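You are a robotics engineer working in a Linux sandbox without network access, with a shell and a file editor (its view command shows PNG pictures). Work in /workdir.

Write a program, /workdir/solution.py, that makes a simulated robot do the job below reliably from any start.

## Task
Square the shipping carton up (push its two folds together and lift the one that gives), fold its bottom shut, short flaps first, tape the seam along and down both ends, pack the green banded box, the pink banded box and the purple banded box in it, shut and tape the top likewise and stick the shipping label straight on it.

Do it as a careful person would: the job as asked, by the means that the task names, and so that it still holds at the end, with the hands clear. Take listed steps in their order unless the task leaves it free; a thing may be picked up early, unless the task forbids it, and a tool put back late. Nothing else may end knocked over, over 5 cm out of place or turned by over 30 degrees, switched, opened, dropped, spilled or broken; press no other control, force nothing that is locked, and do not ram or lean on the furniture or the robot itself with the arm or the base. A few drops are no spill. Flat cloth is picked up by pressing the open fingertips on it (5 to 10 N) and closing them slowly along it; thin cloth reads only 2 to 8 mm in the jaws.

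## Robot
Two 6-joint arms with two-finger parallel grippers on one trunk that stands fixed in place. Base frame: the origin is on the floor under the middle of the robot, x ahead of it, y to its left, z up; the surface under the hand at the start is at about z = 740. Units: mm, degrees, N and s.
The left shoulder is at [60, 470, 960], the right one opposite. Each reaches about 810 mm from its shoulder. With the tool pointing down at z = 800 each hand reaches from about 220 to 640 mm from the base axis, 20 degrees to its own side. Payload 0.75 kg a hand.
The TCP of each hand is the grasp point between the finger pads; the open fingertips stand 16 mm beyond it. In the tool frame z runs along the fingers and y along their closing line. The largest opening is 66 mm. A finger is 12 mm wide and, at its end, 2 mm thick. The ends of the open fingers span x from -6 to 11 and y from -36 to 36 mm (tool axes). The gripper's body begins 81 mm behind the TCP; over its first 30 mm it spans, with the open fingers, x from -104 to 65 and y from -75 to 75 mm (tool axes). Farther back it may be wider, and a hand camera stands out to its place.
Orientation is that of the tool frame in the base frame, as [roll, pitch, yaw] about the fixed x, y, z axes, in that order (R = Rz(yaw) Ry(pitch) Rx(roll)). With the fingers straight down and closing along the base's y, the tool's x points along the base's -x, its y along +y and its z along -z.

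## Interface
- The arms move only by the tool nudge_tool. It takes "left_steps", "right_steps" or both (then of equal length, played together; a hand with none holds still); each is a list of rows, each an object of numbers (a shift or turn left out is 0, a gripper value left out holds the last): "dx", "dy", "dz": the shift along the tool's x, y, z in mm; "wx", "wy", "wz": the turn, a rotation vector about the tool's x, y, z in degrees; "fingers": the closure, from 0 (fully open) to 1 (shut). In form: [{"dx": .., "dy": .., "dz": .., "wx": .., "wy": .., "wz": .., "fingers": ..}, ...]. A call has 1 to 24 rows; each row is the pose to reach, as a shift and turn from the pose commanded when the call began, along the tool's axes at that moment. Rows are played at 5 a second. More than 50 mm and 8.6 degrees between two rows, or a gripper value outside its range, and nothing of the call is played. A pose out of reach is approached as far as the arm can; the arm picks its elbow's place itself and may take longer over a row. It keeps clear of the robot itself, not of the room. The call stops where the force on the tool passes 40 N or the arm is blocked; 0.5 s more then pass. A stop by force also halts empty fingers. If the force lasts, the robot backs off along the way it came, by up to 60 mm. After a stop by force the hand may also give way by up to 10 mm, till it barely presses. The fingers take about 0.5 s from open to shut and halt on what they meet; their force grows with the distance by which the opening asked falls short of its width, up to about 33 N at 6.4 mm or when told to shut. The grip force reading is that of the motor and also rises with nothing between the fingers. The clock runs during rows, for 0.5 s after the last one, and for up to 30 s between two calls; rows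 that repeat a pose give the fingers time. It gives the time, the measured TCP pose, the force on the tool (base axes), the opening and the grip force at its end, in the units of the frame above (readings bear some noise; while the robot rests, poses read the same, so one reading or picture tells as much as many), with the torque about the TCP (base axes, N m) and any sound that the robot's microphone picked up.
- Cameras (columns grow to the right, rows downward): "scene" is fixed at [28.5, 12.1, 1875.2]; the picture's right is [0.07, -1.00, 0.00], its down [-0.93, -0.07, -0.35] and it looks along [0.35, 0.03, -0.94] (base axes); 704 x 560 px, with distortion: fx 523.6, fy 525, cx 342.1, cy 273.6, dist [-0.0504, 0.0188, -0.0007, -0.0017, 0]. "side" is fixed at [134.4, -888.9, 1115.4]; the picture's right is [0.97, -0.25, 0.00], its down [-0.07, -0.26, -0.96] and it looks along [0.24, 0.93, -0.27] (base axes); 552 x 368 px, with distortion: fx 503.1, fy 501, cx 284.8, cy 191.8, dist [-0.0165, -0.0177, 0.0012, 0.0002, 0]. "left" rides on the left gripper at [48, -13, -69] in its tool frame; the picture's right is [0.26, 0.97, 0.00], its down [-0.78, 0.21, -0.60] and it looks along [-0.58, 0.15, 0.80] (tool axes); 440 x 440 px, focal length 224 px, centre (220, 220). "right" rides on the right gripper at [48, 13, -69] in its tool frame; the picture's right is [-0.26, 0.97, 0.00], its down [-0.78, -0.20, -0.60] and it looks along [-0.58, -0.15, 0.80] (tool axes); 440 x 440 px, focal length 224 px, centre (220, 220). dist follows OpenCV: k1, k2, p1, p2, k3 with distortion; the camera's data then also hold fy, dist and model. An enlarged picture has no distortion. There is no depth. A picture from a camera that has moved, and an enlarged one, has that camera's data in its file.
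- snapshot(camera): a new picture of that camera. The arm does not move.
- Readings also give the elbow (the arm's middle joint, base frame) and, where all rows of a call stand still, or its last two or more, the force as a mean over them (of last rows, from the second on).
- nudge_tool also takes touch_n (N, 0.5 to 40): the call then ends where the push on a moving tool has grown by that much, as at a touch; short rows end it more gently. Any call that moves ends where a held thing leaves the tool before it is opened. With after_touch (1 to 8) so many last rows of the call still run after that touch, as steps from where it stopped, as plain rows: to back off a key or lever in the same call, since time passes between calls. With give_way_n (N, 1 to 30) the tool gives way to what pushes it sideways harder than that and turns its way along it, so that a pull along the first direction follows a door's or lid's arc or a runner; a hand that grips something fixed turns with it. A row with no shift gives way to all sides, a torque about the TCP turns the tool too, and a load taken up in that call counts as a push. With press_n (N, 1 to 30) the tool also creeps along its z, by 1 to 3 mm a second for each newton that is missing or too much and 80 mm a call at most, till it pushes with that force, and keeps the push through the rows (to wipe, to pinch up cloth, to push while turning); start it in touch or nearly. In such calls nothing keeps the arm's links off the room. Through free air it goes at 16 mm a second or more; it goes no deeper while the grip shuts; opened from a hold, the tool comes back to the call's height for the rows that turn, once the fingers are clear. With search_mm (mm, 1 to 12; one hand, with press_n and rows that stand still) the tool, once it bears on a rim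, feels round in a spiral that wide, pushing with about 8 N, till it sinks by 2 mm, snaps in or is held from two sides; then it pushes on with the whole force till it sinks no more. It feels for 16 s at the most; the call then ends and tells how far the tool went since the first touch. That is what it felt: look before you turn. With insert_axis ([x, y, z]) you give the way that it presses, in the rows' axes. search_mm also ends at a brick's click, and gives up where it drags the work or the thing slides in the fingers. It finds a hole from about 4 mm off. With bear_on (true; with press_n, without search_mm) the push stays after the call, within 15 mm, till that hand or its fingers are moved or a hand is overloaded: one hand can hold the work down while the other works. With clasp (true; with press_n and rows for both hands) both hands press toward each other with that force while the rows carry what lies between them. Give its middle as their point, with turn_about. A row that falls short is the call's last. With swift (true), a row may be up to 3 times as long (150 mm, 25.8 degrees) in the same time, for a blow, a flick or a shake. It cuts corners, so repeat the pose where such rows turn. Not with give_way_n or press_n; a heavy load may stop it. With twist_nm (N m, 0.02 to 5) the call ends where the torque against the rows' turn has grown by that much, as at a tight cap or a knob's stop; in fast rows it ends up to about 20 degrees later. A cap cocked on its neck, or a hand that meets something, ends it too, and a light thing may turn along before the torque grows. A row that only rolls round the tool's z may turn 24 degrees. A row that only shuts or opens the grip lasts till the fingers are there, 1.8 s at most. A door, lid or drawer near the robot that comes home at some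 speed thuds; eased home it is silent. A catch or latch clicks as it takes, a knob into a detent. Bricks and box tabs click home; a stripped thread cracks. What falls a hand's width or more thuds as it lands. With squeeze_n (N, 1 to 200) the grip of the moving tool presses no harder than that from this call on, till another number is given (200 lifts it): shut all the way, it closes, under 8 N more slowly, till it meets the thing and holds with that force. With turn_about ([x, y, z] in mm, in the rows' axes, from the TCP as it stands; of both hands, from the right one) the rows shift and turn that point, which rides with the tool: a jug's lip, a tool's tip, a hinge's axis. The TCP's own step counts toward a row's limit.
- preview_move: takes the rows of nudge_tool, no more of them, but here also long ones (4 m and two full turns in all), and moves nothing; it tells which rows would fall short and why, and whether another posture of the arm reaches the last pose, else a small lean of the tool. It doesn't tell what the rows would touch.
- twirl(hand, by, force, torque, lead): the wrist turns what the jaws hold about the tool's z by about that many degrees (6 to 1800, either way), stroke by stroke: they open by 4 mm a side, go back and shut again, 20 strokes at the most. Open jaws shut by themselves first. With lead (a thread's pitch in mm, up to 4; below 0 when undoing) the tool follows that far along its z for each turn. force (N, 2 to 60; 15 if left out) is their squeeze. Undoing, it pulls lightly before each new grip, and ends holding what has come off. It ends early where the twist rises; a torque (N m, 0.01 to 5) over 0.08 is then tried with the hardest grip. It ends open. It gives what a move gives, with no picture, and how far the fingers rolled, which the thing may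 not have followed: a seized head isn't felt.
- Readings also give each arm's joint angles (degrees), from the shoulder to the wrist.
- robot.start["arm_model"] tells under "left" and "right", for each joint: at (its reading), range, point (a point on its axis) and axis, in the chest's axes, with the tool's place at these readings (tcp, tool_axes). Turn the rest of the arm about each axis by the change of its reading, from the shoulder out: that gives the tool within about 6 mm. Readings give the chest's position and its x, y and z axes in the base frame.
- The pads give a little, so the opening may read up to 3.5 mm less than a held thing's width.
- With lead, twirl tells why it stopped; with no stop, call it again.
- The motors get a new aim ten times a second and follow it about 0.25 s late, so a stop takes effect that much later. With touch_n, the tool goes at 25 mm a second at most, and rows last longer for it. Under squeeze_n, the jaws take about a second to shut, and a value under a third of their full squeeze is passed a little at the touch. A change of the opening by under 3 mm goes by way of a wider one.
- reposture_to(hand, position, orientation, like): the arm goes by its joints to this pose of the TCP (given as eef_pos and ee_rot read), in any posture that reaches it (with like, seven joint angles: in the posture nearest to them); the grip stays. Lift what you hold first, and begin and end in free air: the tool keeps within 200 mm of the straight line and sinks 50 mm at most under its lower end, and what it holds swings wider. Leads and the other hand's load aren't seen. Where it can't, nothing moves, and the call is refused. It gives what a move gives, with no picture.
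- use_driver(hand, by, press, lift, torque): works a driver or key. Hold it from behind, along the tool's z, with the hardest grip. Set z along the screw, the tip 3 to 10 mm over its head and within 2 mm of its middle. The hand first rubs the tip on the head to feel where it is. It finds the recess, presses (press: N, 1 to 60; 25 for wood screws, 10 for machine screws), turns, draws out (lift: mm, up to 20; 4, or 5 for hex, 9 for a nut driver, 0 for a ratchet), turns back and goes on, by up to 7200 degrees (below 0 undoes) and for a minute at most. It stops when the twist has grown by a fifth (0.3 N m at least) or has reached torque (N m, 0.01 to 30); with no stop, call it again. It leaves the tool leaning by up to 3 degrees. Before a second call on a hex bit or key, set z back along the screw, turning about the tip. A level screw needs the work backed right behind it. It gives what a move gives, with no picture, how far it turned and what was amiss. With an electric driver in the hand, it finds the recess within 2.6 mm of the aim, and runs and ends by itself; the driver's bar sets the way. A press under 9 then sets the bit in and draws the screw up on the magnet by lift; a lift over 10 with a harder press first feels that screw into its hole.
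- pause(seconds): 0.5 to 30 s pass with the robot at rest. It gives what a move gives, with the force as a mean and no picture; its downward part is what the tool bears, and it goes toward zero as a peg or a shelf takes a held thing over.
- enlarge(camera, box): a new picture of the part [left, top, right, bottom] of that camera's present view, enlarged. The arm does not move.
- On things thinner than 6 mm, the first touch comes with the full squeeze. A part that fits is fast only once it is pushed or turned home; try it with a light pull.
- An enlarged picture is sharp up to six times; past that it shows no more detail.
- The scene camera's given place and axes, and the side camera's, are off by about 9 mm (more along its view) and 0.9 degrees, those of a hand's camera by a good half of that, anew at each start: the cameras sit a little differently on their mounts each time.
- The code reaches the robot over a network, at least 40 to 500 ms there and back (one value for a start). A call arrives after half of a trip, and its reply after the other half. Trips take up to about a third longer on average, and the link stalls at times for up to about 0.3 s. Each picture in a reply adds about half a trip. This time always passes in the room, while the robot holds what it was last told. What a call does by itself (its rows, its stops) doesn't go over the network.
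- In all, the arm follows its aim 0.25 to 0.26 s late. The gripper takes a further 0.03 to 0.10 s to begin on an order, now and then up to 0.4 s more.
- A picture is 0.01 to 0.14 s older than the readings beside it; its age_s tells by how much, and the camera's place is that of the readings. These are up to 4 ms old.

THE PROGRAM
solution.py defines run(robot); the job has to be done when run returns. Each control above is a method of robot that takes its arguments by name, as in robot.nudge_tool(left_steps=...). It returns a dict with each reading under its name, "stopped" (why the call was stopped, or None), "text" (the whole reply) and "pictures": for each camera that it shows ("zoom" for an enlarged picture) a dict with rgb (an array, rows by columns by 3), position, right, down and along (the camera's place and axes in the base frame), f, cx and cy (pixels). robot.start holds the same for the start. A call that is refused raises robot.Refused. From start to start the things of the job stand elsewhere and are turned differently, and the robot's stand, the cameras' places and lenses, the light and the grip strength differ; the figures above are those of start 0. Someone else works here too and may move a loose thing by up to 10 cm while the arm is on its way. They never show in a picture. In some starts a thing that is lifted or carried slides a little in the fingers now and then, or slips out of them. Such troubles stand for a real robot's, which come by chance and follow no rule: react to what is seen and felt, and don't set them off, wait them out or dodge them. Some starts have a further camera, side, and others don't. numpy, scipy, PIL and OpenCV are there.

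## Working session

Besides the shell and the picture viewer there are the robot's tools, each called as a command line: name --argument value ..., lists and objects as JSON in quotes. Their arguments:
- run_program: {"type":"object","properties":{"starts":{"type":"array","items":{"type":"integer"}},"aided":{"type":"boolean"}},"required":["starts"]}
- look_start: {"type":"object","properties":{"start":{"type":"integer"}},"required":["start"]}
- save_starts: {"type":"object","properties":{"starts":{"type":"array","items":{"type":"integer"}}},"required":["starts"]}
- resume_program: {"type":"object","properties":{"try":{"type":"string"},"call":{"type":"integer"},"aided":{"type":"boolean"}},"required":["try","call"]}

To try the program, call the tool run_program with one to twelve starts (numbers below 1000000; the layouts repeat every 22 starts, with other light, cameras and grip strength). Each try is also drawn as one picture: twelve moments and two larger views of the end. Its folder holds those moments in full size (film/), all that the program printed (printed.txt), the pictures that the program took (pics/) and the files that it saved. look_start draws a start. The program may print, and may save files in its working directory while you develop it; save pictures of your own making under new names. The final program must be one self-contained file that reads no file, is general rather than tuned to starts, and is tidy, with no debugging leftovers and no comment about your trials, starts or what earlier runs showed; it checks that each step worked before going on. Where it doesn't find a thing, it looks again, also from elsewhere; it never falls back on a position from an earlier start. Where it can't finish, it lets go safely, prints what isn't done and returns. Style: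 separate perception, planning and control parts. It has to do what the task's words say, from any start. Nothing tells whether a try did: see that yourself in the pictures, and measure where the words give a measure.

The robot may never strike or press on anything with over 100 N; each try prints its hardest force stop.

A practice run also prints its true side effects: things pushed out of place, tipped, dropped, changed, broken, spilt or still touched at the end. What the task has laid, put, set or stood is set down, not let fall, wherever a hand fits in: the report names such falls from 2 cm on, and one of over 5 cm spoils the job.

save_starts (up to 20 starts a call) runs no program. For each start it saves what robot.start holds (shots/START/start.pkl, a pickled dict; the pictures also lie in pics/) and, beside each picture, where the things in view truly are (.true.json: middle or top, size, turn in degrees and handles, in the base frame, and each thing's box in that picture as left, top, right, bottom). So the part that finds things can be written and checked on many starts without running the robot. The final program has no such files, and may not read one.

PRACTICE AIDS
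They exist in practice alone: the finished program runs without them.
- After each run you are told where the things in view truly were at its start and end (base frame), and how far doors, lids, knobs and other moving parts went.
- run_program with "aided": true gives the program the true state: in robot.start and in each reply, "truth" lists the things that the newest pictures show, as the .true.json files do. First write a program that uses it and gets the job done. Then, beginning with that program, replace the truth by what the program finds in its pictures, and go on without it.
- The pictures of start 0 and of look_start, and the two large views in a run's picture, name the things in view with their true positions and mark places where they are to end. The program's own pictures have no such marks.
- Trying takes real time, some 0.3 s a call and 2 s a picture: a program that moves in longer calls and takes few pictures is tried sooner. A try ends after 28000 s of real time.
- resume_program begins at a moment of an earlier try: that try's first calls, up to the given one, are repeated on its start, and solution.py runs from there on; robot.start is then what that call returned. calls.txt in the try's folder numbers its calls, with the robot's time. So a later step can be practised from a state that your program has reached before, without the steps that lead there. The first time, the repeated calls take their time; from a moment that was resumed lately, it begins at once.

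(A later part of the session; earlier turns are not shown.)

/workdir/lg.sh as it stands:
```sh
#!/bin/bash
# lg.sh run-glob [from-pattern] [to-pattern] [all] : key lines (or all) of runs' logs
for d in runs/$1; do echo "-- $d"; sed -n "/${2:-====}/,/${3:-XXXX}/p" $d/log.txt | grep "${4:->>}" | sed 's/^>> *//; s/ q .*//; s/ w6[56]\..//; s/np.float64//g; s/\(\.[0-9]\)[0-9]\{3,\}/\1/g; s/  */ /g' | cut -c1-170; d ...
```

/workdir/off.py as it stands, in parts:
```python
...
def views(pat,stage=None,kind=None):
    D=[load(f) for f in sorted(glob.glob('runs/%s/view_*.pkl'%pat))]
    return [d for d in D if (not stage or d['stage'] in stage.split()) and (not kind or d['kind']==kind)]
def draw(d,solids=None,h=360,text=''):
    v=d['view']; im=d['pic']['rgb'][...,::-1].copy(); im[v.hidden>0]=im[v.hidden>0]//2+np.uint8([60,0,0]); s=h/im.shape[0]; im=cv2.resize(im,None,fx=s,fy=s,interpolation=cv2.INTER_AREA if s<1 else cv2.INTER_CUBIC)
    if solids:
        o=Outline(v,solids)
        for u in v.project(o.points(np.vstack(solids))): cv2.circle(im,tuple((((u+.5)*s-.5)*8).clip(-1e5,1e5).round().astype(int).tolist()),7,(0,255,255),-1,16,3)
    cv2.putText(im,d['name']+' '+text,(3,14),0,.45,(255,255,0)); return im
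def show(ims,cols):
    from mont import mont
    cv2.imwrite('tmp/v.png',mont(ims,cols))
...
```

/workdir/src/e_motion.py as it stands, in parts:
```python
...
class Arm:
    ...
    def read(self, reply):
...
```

```bash
cd /workdir && ./lg.sh 060_start30 "==== lay" "XXX" | grep -v "rise [0247]" | cut -c1-130; tail -9 runs/060_start30/log.txt | cut -c1-130;  ./lg.sh 060_start42 "==== square" XXX | grep "true\|seen\|===" ; ./lg.sh 060_start47 "==== take_gun" XXX . | grep -v " l tip" | tail -28
```

```text
-- runs/060_start30
==== lay_out #42 t102
target [368. 35. 96.]
#43 true [396.2 26. 746.8] az 103.0 up [97 22 0] th 2 
seen [397.9 35.5 103.8 1.9] 1.00 1.00
#44 true [396.2 26. 746.8] az 103.0 up [97 22 0] th 2 
seen [398. 35.5 103.8 1.9] 1.00 1.00
#46 true [396.2 26. 746.7] az 103.0 up [97 23 0] th 2 
seen [397.9 35.3 103.7 2. ] 0.58 1.00
met [0. 0. 1.3] [0. 0. 4.6]
#56 true [376.8 29.3 746.7] az 99.2 up [99 16 0] th 2 
seen [378.2 38.4 99.8 2.1] 0.55 1.00
#57 true [376.8 29.3 746.7] az 99.2 up [99 16 0] th 2 
seen [378.2 38.4 99.8 2.1] 0.56 1.00
#59 true [376.8 29.3 746.7] az 99.2 up [99 16 0] th 2 
seen [378.2 38.4 99.7 2.1] 0.57 1.00
met [0. 0. 1.] [0. 0. 4.4]
#68 true [372.5 26.9 746.7] az 95.9 up [99 10 0] th 2 
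seen [374. 35.9 96.5 2.1] 0.56 1.00
==== square #68 t141
#69 true [372.5 26.9 746.7] az 95.9 up [99 10 0] th 2 
seen [373.9 35.9 96.5 2. ] 0.56 1.00
#71 true [372.5 26.9 746.8] az 95.9 up [99 10 0] th 2 
seen [373.9 36.1 96.6 1.8] 0.72 1.00
table [0. 0. 0.7] [0. 0. 3.6]
height {'left': (744.1), 'right': (745.8)} {'left': (0.4), 'right': (1.6)}
height {'left': (744.1), 'right': (745.8)} {'left': (-0.0), 'right': (0.8)}
height {'left': (744.1), 'right': (745.8)} {'left': (0.3), 'right': (0.7)}
rise 90 18 span 411.3
rise 100 20 span 411.1
#88 true [376.2 28.9 746.8] az 96.0 up [99 11 0] th 2 
seen [377.5 38.2 96.7 1.9] 0.74 1.00
#90 true [376.2 28.9 746.8] az 96.1 up [99 11 0] th 2 
seen [377.6 38.3 96.7 1.8] 0.72 1.00
!! #92 ['stopped in row 4 (right hand): the force on the tool passed its limit at 40 N (the readings are from after the stop); the
table [0. 0. 1.] [0. 0. 3.4]
height {'left': (744.4), 'right': (746.8)} {'left': (1.5), 'right': (0.0)}
height {'left': (744.4), 'right': (746.8)} {'left': (0.2), 'right': (-0.1)}
rise 90 18 span 411.3
rise 100 20 span 411.1
#106 true [378.1 29.6 746.8] az 96.7 up [99 12 0] th 2 
seen [379.6 39. 97.3 1.9] 0.74 1.00
#108 true [378.2 29.5 746.8] az 96.7 up [99 12 0] th 2 
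seen [379.6 38.9 97.3 1.8] 0.72 1.00
table [0. 0. 0.7] [0. 0. 3.4]
height {'left': (744.1), 'right': (748.0)} {'left': (1.3), 'right': (-0.0)}
rise 90 18 span 411.0
rise 100 20 span 411.0
#123 true [381. 30.6 746.8] az 96.2 up [99 11 0] th 2 
seen [382.3 40.4 96.9 1.9] 0.73 1.00
#125 true [381. 30.7 746.8] az 96.2 up [99 11 0] th 2 
seen [382.4 40.3 97. 1.8] 0.72 1.00
table [0. 0. 0.5] [0. 0. 3.4]
height {'left': (744.0), 'right': (749.2)} {'left': (0.0), 'right': (1.1)}
height {'left': (744.0), 'right': (749.2)} {'left': (-0.0), 'right': (-0.1)}
rise 90 18 span 411.7
rise 100 20 span 411.7
#140 true [384.6 32.4 746.8] az 95.8 up [99 10 0] th 2 
seen [386.1 42.1 96.5 1.9] 0.74 1.00
#142 true [384.6 32.4 746.8] az 95.8 up [99 10 0] th 2 
seen [386.1 41.9 96.6 1.7] 0.72 1.00
table [0. 0. 0.3] [0. 0. 3.3]
height {'left': (743.8), 'right': (750.3)} {'left': (-0.0), 'right': (0.4)}
rise 90 18 span 389.8
!! #153 ['stopped in row 15 (left hand): the force on the tool passed its limit at 40 N (the readings are from after the stop); th
!! #154 ['stopped in row 5 (left hand): the force on the tool passed its limit at 40 N (the readings are from after the stop); the
TROUBLE the robot stopped in row 5 (left hand): the force on the tool passed its limit at 40 N (the readings are from after the st
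  #152 t282 r tip 369 -154 840 err -3.3 17.1 13.2 r2.5 F 1 -13 1 w0.0 q 39 19 110 29 42 -86
>> rise 90 18 span 389.8
  #153 t286 l tip 338 114 748 err -6.2 79.6 -5.0 r31.0 F -3 3 -1 w0.0 q 42 28 116 16 30 -54
  #153 t286 r tip 338 -184 894 err 12.2 10.7 -28.2 r4.4 F -7 -6 0 w0.0 q 36 12 117 28 42 -84
>>   !! #153 ['stopped in row 15 (left hand): the force on the tool passed its limit at 40 N (the readings are from after the stop
  #154 t288 l tip 338 114 749 err 1.9 65.3 -4.8 r29.9 F -1 0 0 w0.0 q 41 28 116 26 28 -64
  #154 t288 r tip 338 -134 897 err 8.3 -46.8 -26.7 r4.5 F -7 -7 1 w0.0 q 36 10 118 28 43 -84
>>   !! #154 ['stopped in row 5 (left hand): the force on the tool passed its limit at 40 N (the readings are from after the stop)
>> TROUBLE the robot stopped in row 5 (left hand): the force on the tool passed its limit at 40 N (the readings are from after the
==== square #56 t122
#57 true [363.4 33.5 746.7] az 93.9 up [100 7 0] th 2 
seen [363.4 33.6 93.6 2.4] 0.55 1.00
#59 true [363.4 33.4 746.8] az 93.9 up [100 7 0] th 2 
seen [363.4 33.8 93.7 2.3] 0.84 1.00
#78 true [383.3 -7.8 826. ] az 90.0 up [100 0 0] th 86 
seen [383.7 -7.8 89.9 85.9] 0.96 0.94
==== stand #79 t189
#80 true [383.3 -7.8 826. ] az 90.0 up [100 0 0] th 86 
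seen [383.8 -7.9 89.9 86. ] 1.00 0.95
#82 true [383.3 -7.8 826. ] az 90.0 up [100 0 0] th 86 
seen [383.9 -7.8 89.9 85.9] 1.00 0.94
==== fold_bottom_shorts #91 t217
#92 true [465.4 17.9 888.1] az 88.4 up [ 0 0 -100] th 91 
seen [389. 18.8 86.8 86.6] 1.00 0.08
#93 true [465.4 17.9 888.1] az 88.4 up [ 0 0 -100] th 91 
seen [466.7 18.9 88.4 87.9] 1.00 0.79
#95 true [465.5 18. 888.1] az 88.4 up [ 0 0 -100] th 91 
seen [467.5 19.2 87.6 88. ] 1.00 0.80
==== fold_bottom_longs #101 t266
#102 true [469. 19.9 888.1] az 88.6 up [ 0 0 -100] th 90 leB=94 riB=94
seen [472.9 20.2 88.4 90.4] 1.00 0.77
 #149 t376 r tip 608 -196 1005 err 0.9 0.0 -8.5 r1.0 F 20 2 -7 w21.9
 #150 t378 r tip 608 -196 1005 err -0.3 0.9 -7.5 r0.7 F 14 2 -8 w21.9
 #151 t379 r tip 608 -196 1005 err 0.5 1.5 -1.8 r0.3 F 3 1 -11 w21.9
 #152 t380 r tip 596 -187 1005 err -3.5 5.6 2.6 r1.3 F 22 1 -6 w22.2
 #153 t382 r tip 589 -182 1005 err -4.1 3.6 2.3 r1.2 F 22 0 -6 w23.1
 !! ['heard: rip']
 #154 t384 r tip 584 -178 1027 err -5.7 6.2 -0.4 r1.2 F 7 -1 -11 w24.5
wall -122 [ 7.9 1.6 -0.3] 24.5
 #155 t386 r tip 584 -178 1049 err -6.7 6.8 1.1 r1.3 F 6 -1 -11 w24.5
 #156 t388 r tip 608 -196 1049 err -1.5 -0.4 3.8 r0.0 F -15 -3 -6 w21.6
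 #157 t391 r tip 608 -196 1005 err -0.3 -0.6 6.1 r0.7 F 1 -1 1 w21.5
 #158 t392 r tip 608 -196 1005 err -0.9 -0.5 4.3 r0.5 F 2 0 -1 w21.5
 #159 t393 r tip 608 -196 1005 err -0.6 -0.1 3.6 r0.3 F -11 -2 -2 w21.5
 #160 t394 r tip 608 -196 1005 err 0.4 -0.2 -0.1 r0.4 F -16 -3 -5 w21.5
 #161 t396 r tip 596 -187 1005 err -5.7 10.8 0.1 r1.7 F 21 1 -7 w23.5
 #162 t397 r tip 585 -180 1005 err -4.9 7.2 -0.6 r1.5 F 23 0 -7 w25.1
 #163 t400 r tip 577 -174 1027 err -3.2 3.6 -2.1 r1.4 F 22 0 -7 w25.7
wall -114 [ 3.6 0.6 -3.4] 25.7
 #164 t402 r tip 577 -174 1049 err -3.7 4.2 -3.8 r1.2 F 9 -2 -11 w25.9
 #165 t405 r tip 608 -196 1049 err -0.2 0.9 -1.3 r0.4 F -16 -2 -6 w22.7
 #166 t407 r tip 608 -196 1005 err -0.1 0.9 0.8 r0.4 F -1 0 1 w22.7
 #167 t409 r tip 596 -187 1005 err -9.4 13.6 -0.5 r2.3 F 21 1 -7 w24.7
 #168 t410 r tip 581 -176 1005 err -2.9 3.0 0.2 r0.9 F 22 -2 -7 w25.2
 #169 t413 r tip 577 -173 1027 err -5.5 6.3 -3.3 r1.7 F 11 -4 -11 w26.3
wall -113 [ 6.8 1.9 -4.6] 26.3
 #170 t415 r tip 577 -173 1049 err -6.5 7.4 -3.1 r1.7 F 10 -1 -11 w26.6
 #171 t418 r tip 608 -196 1049 err -0.6 1.2 -0.9 r0.5 F -16 -2 -5 w23.4
TROUBLE the tape does not take on the carton's end
```

```bash
cd /workdir && ./lg.sh 060_start54 "==== flip" XXX | cut -c1-130; tail -12 runs/060_start54/log.txt | cut -c1-120
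```

```text
-- runs/060_start54
==== flip #204 t509
#205 true [372.8 19.3 888. ] az 89.0 up [ 0 0 -100] th 91 baB=90 frB=90 leB=92 riB=94
seen [376.7 23. 89.3 89. ] 1.00 0.85
#207 true [372.8 19.4 888. ] az 89.1 up [ 0 0 -100] th 91 baB=90 frB=90 leB=92 riB=94
seen [376.9 22.8 89.5 89.1] 1.00 0.90
#220 true [366.5 5.5 806.2] az 90.7 up [ 0 0 100] th 91 
seen [370.2 8.8 90.9 91.2] 1.00 0.96
#222 true [366.5 5.3 806.1] az 90.7 up [ 0 0 100] th 91 baB=90 frB=90 riB=91
seen [370.3 8.8 91. 91.2] 1.00 0.96
==== pack #227 t560
#228 true [355.4 90.1 806.3] az 91.1 up [ 0 0 100] th 91 leB=90
seen [358.9 93.6 91.5 90.5] 1.00 0.99
homed [584.8 506.5 110.6] [583.3 501.1 110.9] 0.79 0.99
box width 54.5
#245 true [350.9 85.4 806.3] az 88.6 up [ 0 0 100] th 91 leB=90
seen [354.3 89. 89.2 90.5] 1.00 0.99
homed [492. 467.4 112.9] [491.1 462.2 112.6] 0.79 0.95
box width 54.2
!! #258 ['stopped in row 10 (left hand): the force on the tool passed its limit at 42 N (the readings are from after the stop); th
!! #259 ['stopped in row 7 (left hand): the force on the tool passed its limit at 42 N (the readings are from after the stop); the
TROUBLE the robot stopped in row 7 (left hand): the force on the tool passed its limit at 42 N (the readings are from after the st
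  #251 t603 l tip 498 445 868 err 0.5 -0.5 -0.8 r0.3 F 9 1 0 w65.7 q -4 19 100 20 56 -87
  #252 t605 l tip 498 445 833 err -0.6 -0.4 -0.1 r0.3 F 1 0 5 w65.7 q -4 23 102 21 51 -90
>> box width 54.2
  #254 t608 l tip 498 445 963 err 1.0 1.8 -5.1 r0.7 F 2 0 -8 w54.2 q -4 13 90 17 72 -82
  #255 t612 l tip 360 159 1076 err 1.2 0.5 0.6 r0.3 F -4 8 -7 w54.2 q 59 0 89 -26 74 55
  #257 t616 l tip 366 159 1014 err 3.1 1.8 1.5 r0.6 F -7 8 -7 w54.2 q 51 7 88 -12 74 47
  #258 t618 l tip 374 149 853 err 6.1 2.7 76.9 r4.4 F 3 -4 -9 w54.2 q 55 19 90 -22 72 55
>>   !! #258 ['stopped in row 10 (left hand): the force on the tool passed its limit at 42 N (the readings are from afte
  #259 t621 l tip 374 149 853 err 12.4 -1.8 73.3 r6.7 F 0 0 3 w54.1 q 55 19 91 -24 69 57
  #259 t621 r tip 320 -320 1080 err 0.0 1.7 1.0 r0.6 F 5 1 4 w66.0 q 24 -23 108 7 80 -28
>>   !! #259 ['stopped in row 7 (left hand): the force on the tool passed its limit at 42 N (the readings are from after
>> TROUBLE the robot stopped in row 7 (left hand): the force on the tool passed its limit at 42 N (the readings are from
```

```bash
cd /workdir && ./lg.sh 060_start42 "==== stand" "==== fold_b" . | tail -16; grep -h ">> table\|>> grip" runs/060_start{47,54}/log.txt runs/059*/log.txt | tr -s ' ' | tr '\n' ';'; cat > tmp/a.py <<'E'
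exec(open('/workdir/off.py').read())
ims=[draw(d,None,330) for d in views('060_start54','pack','hand')[1::2]]
f=cv2.imread('runs/060_start54/film.png'); ims+=[f[650:980,100:500],f[600:1000,760:1160][::1,::1]]
for p in sorted(glob.glob('runs/060_start42/film/*'))[8:11]: ims.append(cv2.imread(p)[40:370,120:520])
show(ims,4)
E
python3 tmp/a.py; ls runs/060_start42/film
```

```text
 #84 t196 r tip 364 -154 851 err -0.3 1.8 -0.8 r0.3 F -2 -1 2 w58.8
 #85 t198 l tip 364 117 851 err 4.2 0.8 0.3 r0.6 F -1 11 3 w59.3
 #85 t198 r tip 364 -132 851 err 3.1 -1.9 0.0 r0.5 F -8 -12 2 w58.8
 #86 t204 l tip 391 137 941 err 3.9 3.9 0.5 r1.0 F 9 5 -9 w59.4
 #86 t204 r tip 391 -112 941 err 1.4 -3.4 0.1 r0.9 F 9 -5 -8 w58.9
 #87 t205 l tip 393 144 923 err 6.3 4.8 7.4 r1.8 F 9 6 -3 w59.3
 #87 t205 r tip 393 -105 923 err 3.4 -4.9 0.9 r0.7 F 0 -10 -7 w58.9
 #88 t208 l tip 393 144 906 err 4.8 5.3 1.1 r1.2 F 2 2 2 w59.0
 #88 t208 r tip 393 -105 906 err 3.7 -5.6 1.8 r0.8 F 1 -1 4 w58.9
 #89 t210 l tip 393 170 908 err 1.6 0.1 1.2 r0.5 F 7 -4 -8 w59.2
 #89 t210 r tip 393 -130 908 err -0.8 -0.3 -0.4 r0.4 F 7 5 -7 w59.3
 #90 t212 l tip 393 190 1038 err -2.2 0.7 0.2 r0.7 F 1 -2 -6 w59.2
 #90 t212 r tip 393 -150 1038 err 1.0 -2.1 0.2 r0.5 F 1 0 -7 w59.3
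 #91 t217 l tip 320 320 1080 err 0.4 2.0 2.4 r0.5 F 3 -1 -2 w59.2
 #91 t217 r tip 320 -320 1080 err -0.9 -3.4 0.7 r0.9 F 4 2 -2 w59.3
==== fold_bottom_shorts #91 t217
>> table [0. 0. 1.4] [0. 0. 1.7];>> grip [-49.9 -20.5 26.5];>> table [ 0. 0. -1.3] [ 0. 0. -0.9];>> grip [-48.8 -20.5 26.7];>> table [0. 0. 0.7] [ 0. 0. -1.2];>> grip [-49.3 -20.5 25.5];>> grip [-47.3 -20.5 26.3];>> table [ 0. 0. -0.1] [0. 0. 9.];>> grip [-48.9 -20.5 26.2];>> grip [-50.4 -20.5 25.4];>> table [ 0. 0. -0.5] [ 0. 0. -2.1];>> grip [-50.7 -20.5 25.6];>> grip [-49.1 -20.5 25.9];>> table [0. 0. 1.1] [0. 0. 0.3];>> grip [-44.4 -20.5 28. ];>> grip [-46.9 -20.5 26.4];00_0s.png
01_18s.png
02_34s.png
03_57s.png
04_69s.png
05_94s.png
06_106s.png
07_128s.png
08_143s.png
09_189s.png
10_217s.png
11_267s.png
```

View /workdir/tmp/v.png

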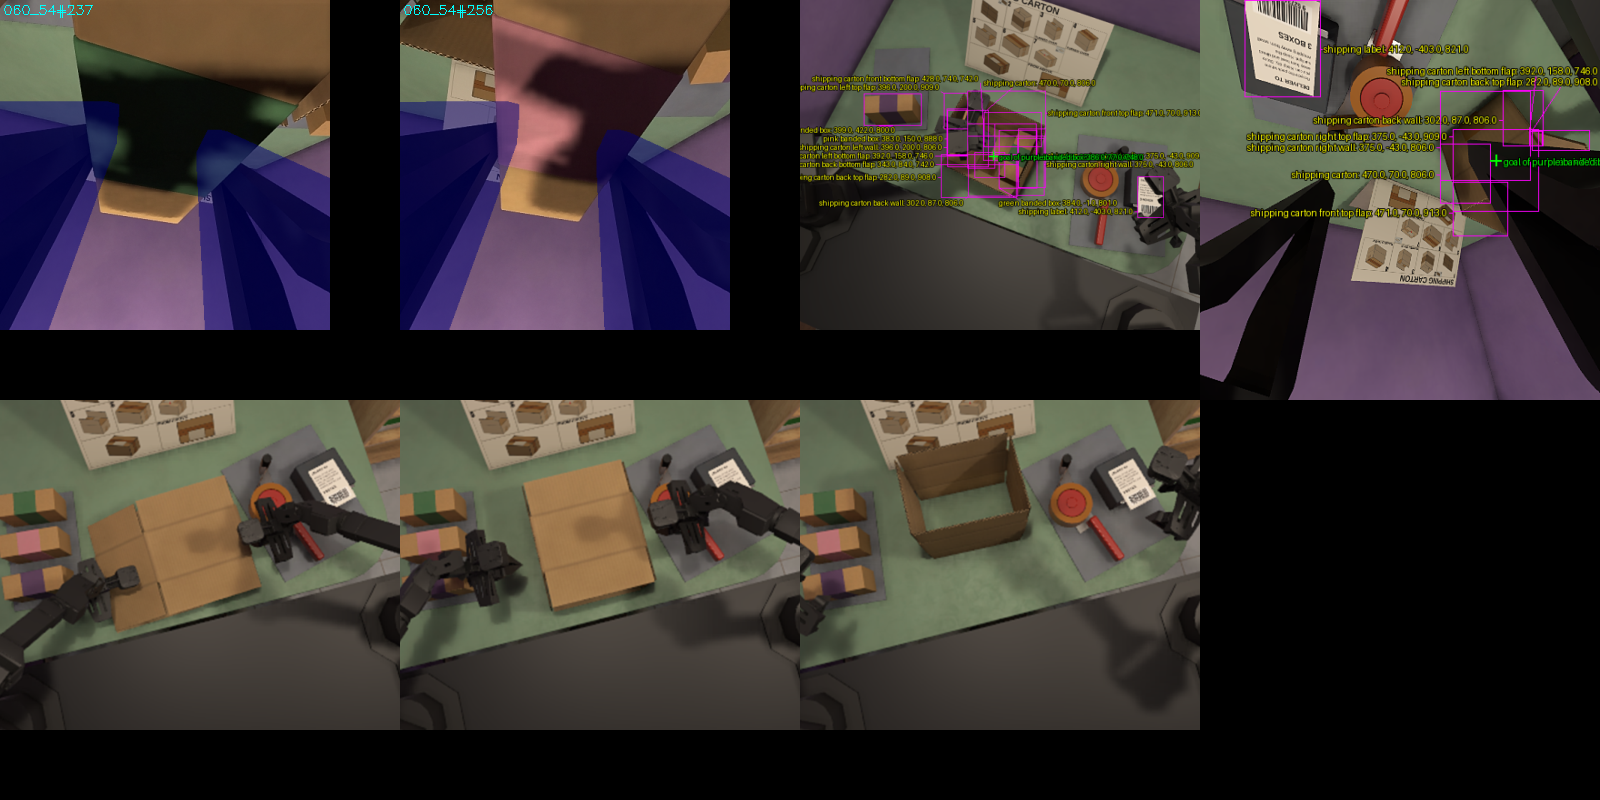

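```bash
cd /workdir && ls && wc -l src/*.py && cat src/a_geometry.py src/b_things.py
```

```text
dry.py
exp
kin.py
lg.sh
lint.py
mk.sh
mm.py
mont.py
off.py
old
pics
pv.sh
runs
shots
sm.sh
solution.py
src
start0
sub.py
tmp
tr.py
  169 src/a_geometry.py
  118 src/b_things.py
  264 src/c_perception.py
  339 src/d_planning.py
  275 src/e_motion.py
  505 src/f_job.py
 1670 total
import re
from functools import lru_cache

import cv2
import numpy as np
from scipy.optimize import least_squares
from scipy.spatial.transform import Rotation

# ---------------------------------------------------------------------------
# Geometry and kinematics (mm, degrees, base frame)
# ---------------------------------------------------------------------------
HANDS = ("left", "right")
X, Y, Z = np.eye(3)
TABLE = 740.0
TIP = 16.0                      # the fingertips beyond the TCP
UPPER_ARM = np.array([60.0, 0.0, 300.0])
FOREARM, WRIST = 300.0, 200.0
SHOULDER = {"left": np.array([60.0, 470.0, 960.0]), "right": np.array([60.0, -470.0, 960.0])}
MIRROR = {"left": -1.0, "right": 1.0}
JOINT_LOW = np.array([-175.0, -104.0, 2.0, -175.0, -105.0, -175.0])
JOINT_HIGH = np.array([175.0, 70.0, 178.0, 175.0, 126.0, 175.0])
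FLANGE = np.array([[0.0, 0.0, 1.0], [0.0, 1.0, 0.0], [-1.0, 0.0, 0.0]])


class Trouble(Exception):
    """A step of the job could not be done."""


class Slipped(Trouble):
    """A held thing left the fingers."""


def vec(*values):
    return np.array(values, float)


def unit(v):
    return np.asarray(v, float) / np.linalg.norm(v)


def sin(deg):
    return np.sin(np.radians(deg))


def cos(deg):
    return np.cos(np.radians(deg))


def heading(v):
    return np.degrees(np.arctan2(v[1], v[0]))


def wrap(deg, period=360.0):
    return (deg + period / 2) % period - period / 2


def rot_x(deg):
    c, s = cos(deg), sin(deg)
    return np.array([[1, 0, 0], [0, c, -s], [0, s, c]])


def rot_y(deg):
    c, s = cos(deg), sin(deg)
    return np.array([[c, 0, s], [0, 1, 0], [-s, 0, c]])


def rot_z(deg):
    c, s = cos(deg), sin(deg)
    return np.array([[c, -s, 0], [s, c, 0], [0, 0, 1]])


def from_rotvec(deg):
    return cv2.Rodrigues(np.radians(np.asarray(deg, float)))[0]


def to_rotvec(R):
    return Rotation.from_matrix(R).as_rotvec(degrees=True)


def aim(azimuth, down, roll=0.0):
    """Tool axes with the fingers toward an azimuth and so far below level; at roll 0 they close level."""
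    return rot_z(azimuth) @ rot_y(90 + down) @ rot_z(roll)


class Pose:
    """A place and three axes."""

    def __init__(self, p=(0, 0, 0), R=None):
        self.p = np.array(p, float)
        self.R = np.eye(3) if R is None else np.array(R, float)

    def __matmul__(self, other):
        if isinstance(other, Pose):
            return Pose(self.p + self.R @ other.p, self.R @ other.R)
        return self.p + np.asarray(other, float) @ self.R.T

    def inverse(self):
        return Pose(-self.R.T @ self.p, self.R.T)

    def shifted(self, d):
        return Pose(self.p + np.asarray(d, float), self.R)

    def turned(self, R, about):
        return Pose(np.asarray(about) + R @ (self.p - about), R @ self.R)

    def toward(self, other, t):
        return Pose(self.p + (other.p - self.p) * t, self.R @ from_rotvec(to_rotvec(self.R.T @ other.R) * t))

    def gap(self, other):
        return np.linalg.norm(other.p - self.p), np.linalg.norm(to_rotvec(self.R.T @ other.R))


def tip_at(point, R, across=0.0):
    """The TCP pose that puts the fingertips (or the point `across` mm along the tool's y) on a point."""
    return Pose(np.asarray(point, float) - R @ vec(0, across, TIP), R)


def arm_points(hand, q):
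    """The elbow, the wrist's centre and the tool's axes."""
    s = MIRROR[hand]
    upper = rot_z(s * q[0]) @ rot_y(q[1])
    fore = upper @ rot_y(q[2] - 90)
    elbow = SHOULDER[hand] + upper @ UPPER_ARM
    return elbow, elbow + fore[:, 0] * FOREARM, fore @ rot_x(s * q[3]) @ rot_y(q[4]) @ rot_x(s * q[5]) @ FLANGE


def forward(hand, q):
    _, wrist, R = arm_points(hand, q)
    return Pose(wrist + WRIST * R[:, 2], R)


def flip_wrist(q):
    return q * vec(1, 1, 1, 1, -1, 1) + vec(0, 0, 0, 180, 0, 180)


def inverse(hand, pose, near=None):
    """The joint angles for a TCP pose, in the posture nearest to `near`; None beyond the arm's length."""
    w = pose.p - WRIST * pose.R[:, 2] - SHOULDER[hand]
    flat, reach, upper = np.hypot(w[0], w[1]), np.linalg.norm(w), np.linalg.norm(UPPER_ARM)
    c = (reach ** 2 + upper ** 2 - FOREARM ** 2) / (2 * reach * upper)
    if abs(c) > 1:
        return None
    rise = np.degrees(np.arctan2(w[2], flat) + np.arccos(c))
    slope = heading((flat - upper * cos(rise), w[2] - upper * sin(rise)))
    lean = 90 - rise - heading((UPPER_ARM[2], UPPER_ARM[0]))
    M = (rot_z(heading(w)) @ rot_y(-slope)).T @ pose.R @ FLANGE.T
    s = MIRROR[hand]
    q = vec(s * heading(w), lean, 90 - slope - lean, s * heading((-M[2, 0], M[1, 0])),
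            np.degrees(np.arccos(np.clip(M[0, 0], -1, 1))), s * heading((M[0, 2], M[0, 1])))
    if near is None:
        return q
    options = [near + wrap(c - near) for c in (q, flip_wrist(q))]
    return min(options, key=lambda c: np.abs(c - near).sum())


def jacobian(hand, q, point):
    """How a point that rides with the tool moves (mm) for one radian at each joint."""
    s = MIRROR[hand]
    elbow, wrist, R = arm_points(hand, q)
    level, along = rot_z(s * q[0]) @ Y, (wrist - elbow) / FOREARM
    bend = from_rotvec(along * s * q[3]) @ level
    joints = ((s * Z, SHOULDER[hand]), (level, SHOULDER[hand]), (level, elbow),
              (s * along, wrist), (bend, wrist), (s * R[:, 2], wrist))
    return np.array([np.cross(axis, point - origin) for axis, origin in joints]).T


def joint_margin(q):
    return -180.0 if q is None else min((q - JOINT_LOW).min(), (JOINT_HIGH - q).min())



# ---------------------------------------------------------------------------
# The things of the job, each as a list of convex solids (arrays of corners)
# ---------------------------------------------------------------------------
CARD = 3.5                      # thickness of the carton's board
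HALF_LENGTH, HALF_WIDTH = 120.0, 82.5       # inside the walls
SHORT_HINGE, LONG_HINGE, FLAP = 60.7, 64.5, 84.0
LID = LONG_HINGE + CARD / 2     # from the carton's middle to a shut end's outer face
FLAT_SHEAR = 2.0
OPEN, SHORTS_IN, SPRUNG, SHUT = (0, 0), (90, 0), (90, 53), (90, 90)     # folds of an end's short and long flaps
BOARDS = TABLE + 6.0            # the boards on which goods and tools stand
BOX = vec(146.0, 56.0, 108.0)
BAND = 29.0                     # half the width of a box's band
LABEL = vec(114.0, 76.0)
FEEDER_TOP = 821.0
ROLLER, NOSE = vec(137, -54, 29), vec(147, -54, 0)      # of the tape gun, as it lies on its board
ROLLER_RADIUS = 13.0


def block(xs, ys, zs):
    return np.array([(x, y, z) for x in xs for y in ys for z in zs], float)


def drum(centre, radius, zs):
    return np.array([(centre[0] + radius * cos(a), centre[1] + radius * sin(a), z)
                     for a in range(0, 360, 12) for z in zs])


def level(x, y, z, azimuth):
    return Pose((x, y, z), rot_z(azimuth))


@lru_cache(maxsize=64)
def carton_solids(shear=90.0, upper=(0, 0), lower=(0, 0)):
    """Walls and flaps about the carton's middle, x along the long walls and z through the open ends.

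    `shear` is the angle between the walls; `upper` and `lower` tell how far the (short, long) flaps are folded in.
    """
    side = vec(-cos(shear), sin(shear), 0) * HALF_WIDTH
    corners = [X * HALF_LENGTH - side, X * HALF_LENGTH + side, side - X * HALF_LENGTH, -side - X * HALF_LENGTH]
    solids = []
    for k in range(4):
        a, b = corners[k], corners[(k + 1) % 4]
        half, hinge = np.linalg.norm(b - a) / 2, (SHORT_HINGE, LONG_HINGE)[k % 2]
        wall = level(*(a + b) / 2, heading(b - a) - 90)
        solids.append(wall @ block((0, CARD), (-half - CARD / 2, half + CARD / 2), (-hinge, hinge)))
        for end, folds in ((1, upper), (-1, lower)):
            flap = wall @ Pose((CARD / 2, 0, end * hinge), rot_y(-end * folds[k % 2]))
            solids.append(flap @ block((-CARD / 2, CARD / 2), (1.5 - half, half - 1.5), (0, end * FLAP)))
    return solids


def placed(pose, solids):
    return [pose @ solid for solid in solids]


class Carton:
    """A state of the carton: the folds of its upper and lower flaps, and how far its top is rolled from the robot.

    Its place on the table is given by four numbers: x, y, azimuth and shear.
    """

    def __init__(self, upper, lower, roll=0.0):
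        self.upper, self.lower, self.roll = upper, lower, roll

    def solids(self, shear):
        return np.array(carton_solids(shear, self.upper, self.lower)) @ rot_x(self.roll).T

    def pose(self, place):
        """The level frame at the carton's middle."""
        return level(place[0], place[1], TABLE - self.solids(place[3])[..., 2].min(), place[2])

    def model(self, place):
        return self.pose(place) @ self.solids(place[3])


SLEEVE = Carton(OPEN, OPEN, 90)         # as it is delivered


GUN_SOLIDS = [np.vstack([block((-152, -30), (-30.5, -10.5), (16, 42)), block((-156, -27), (-26.5, -14.5), (12, 46))]),
              drum((33, 6.5), 54, (6, 54))]
BOX_TOP = [block((-half, half), (-BOX[1] / 2, BOX[1] / 2), (BOX[2],)) for half in (BOX[0] / 2, BAND)]
LABEL_FACE = [block((-LABEL[0] / 2, LABEL[0] / 2), (-LABEL[1] / 2, LABEL[1] / 2), (0,))]


def hand_solids(width):
    """The fingers, the gripper's body and its cameras in the tool frame."""
    fingers = [np.vstack([block((-3, 12), (s * (width / 2 - 1), s * (width / 2 + 4)), (TIP + 1,)),
                          block((-30, 30), (s * (width / 2 - 1), s * (width / 2 + 42)), (-59, -70))]) for s in (1, -1)]
    return fingers + [block((-35, 35), (-76, 76), (-81, -125)), block((35, 65), (-26, 26), (-60, -100)),
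                      block((-104, -35), (-22, 22), (-96, -140))]


class Obstacle:
    """A level block, for keeping clear of it."""

    def __init__(self, pose, xs, ys, top):
        self.pose, self.low, self.high = pose, vec(xs[0], ys[0], -np.inf), vec(xs[1], ys[1], top - pose.p[2])

    def distance(self, points):
        local = (points - self.pose.p) @ self.pose.R
        beyond = np.maximum(self.low - local, local - self.high)
        return (np.linalg.norm(np.maximum(beyond, 0), axis=-1) + np.minimum(beyond.max(axis=-1), 0)).min(axis=-1)


ROBOT_PLATE = Obstacle(Pose(), (-500, 190), (-700, 700), 800)


def obstacles(boxes, gun, label):
    """What stands round the carton's working space, from the (x, y, azimuth) of the boxes, the gun and the label."""
    frames = [level(x, y, 0, azimuth) for x, y, azimuth in boxes]
    gun, label = (level(x, y, 0, azimuth) for x, y, azimuth in (gun, label))
    return ([Obstacle(frame, (-73, 73), (-28, 28), BOARDS + BOX[2]) for frame in frames]
            + [Obstacle(frame, (-95, 95), (-50, 50), BOARDS) for frame in frames]
            + [Obstacle(gun @ level(33, 6.5, 0, turn), (-54, 54), (-22, 22), 804) for turn in (0, 45, 90, 135)]
            + [Obstacle(gun, (-156, -27), (-32, -9), 792), Obstacle(label, (-160, 190), (-75, 209), BOARDS),
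               ROBOT_PLATE])
```

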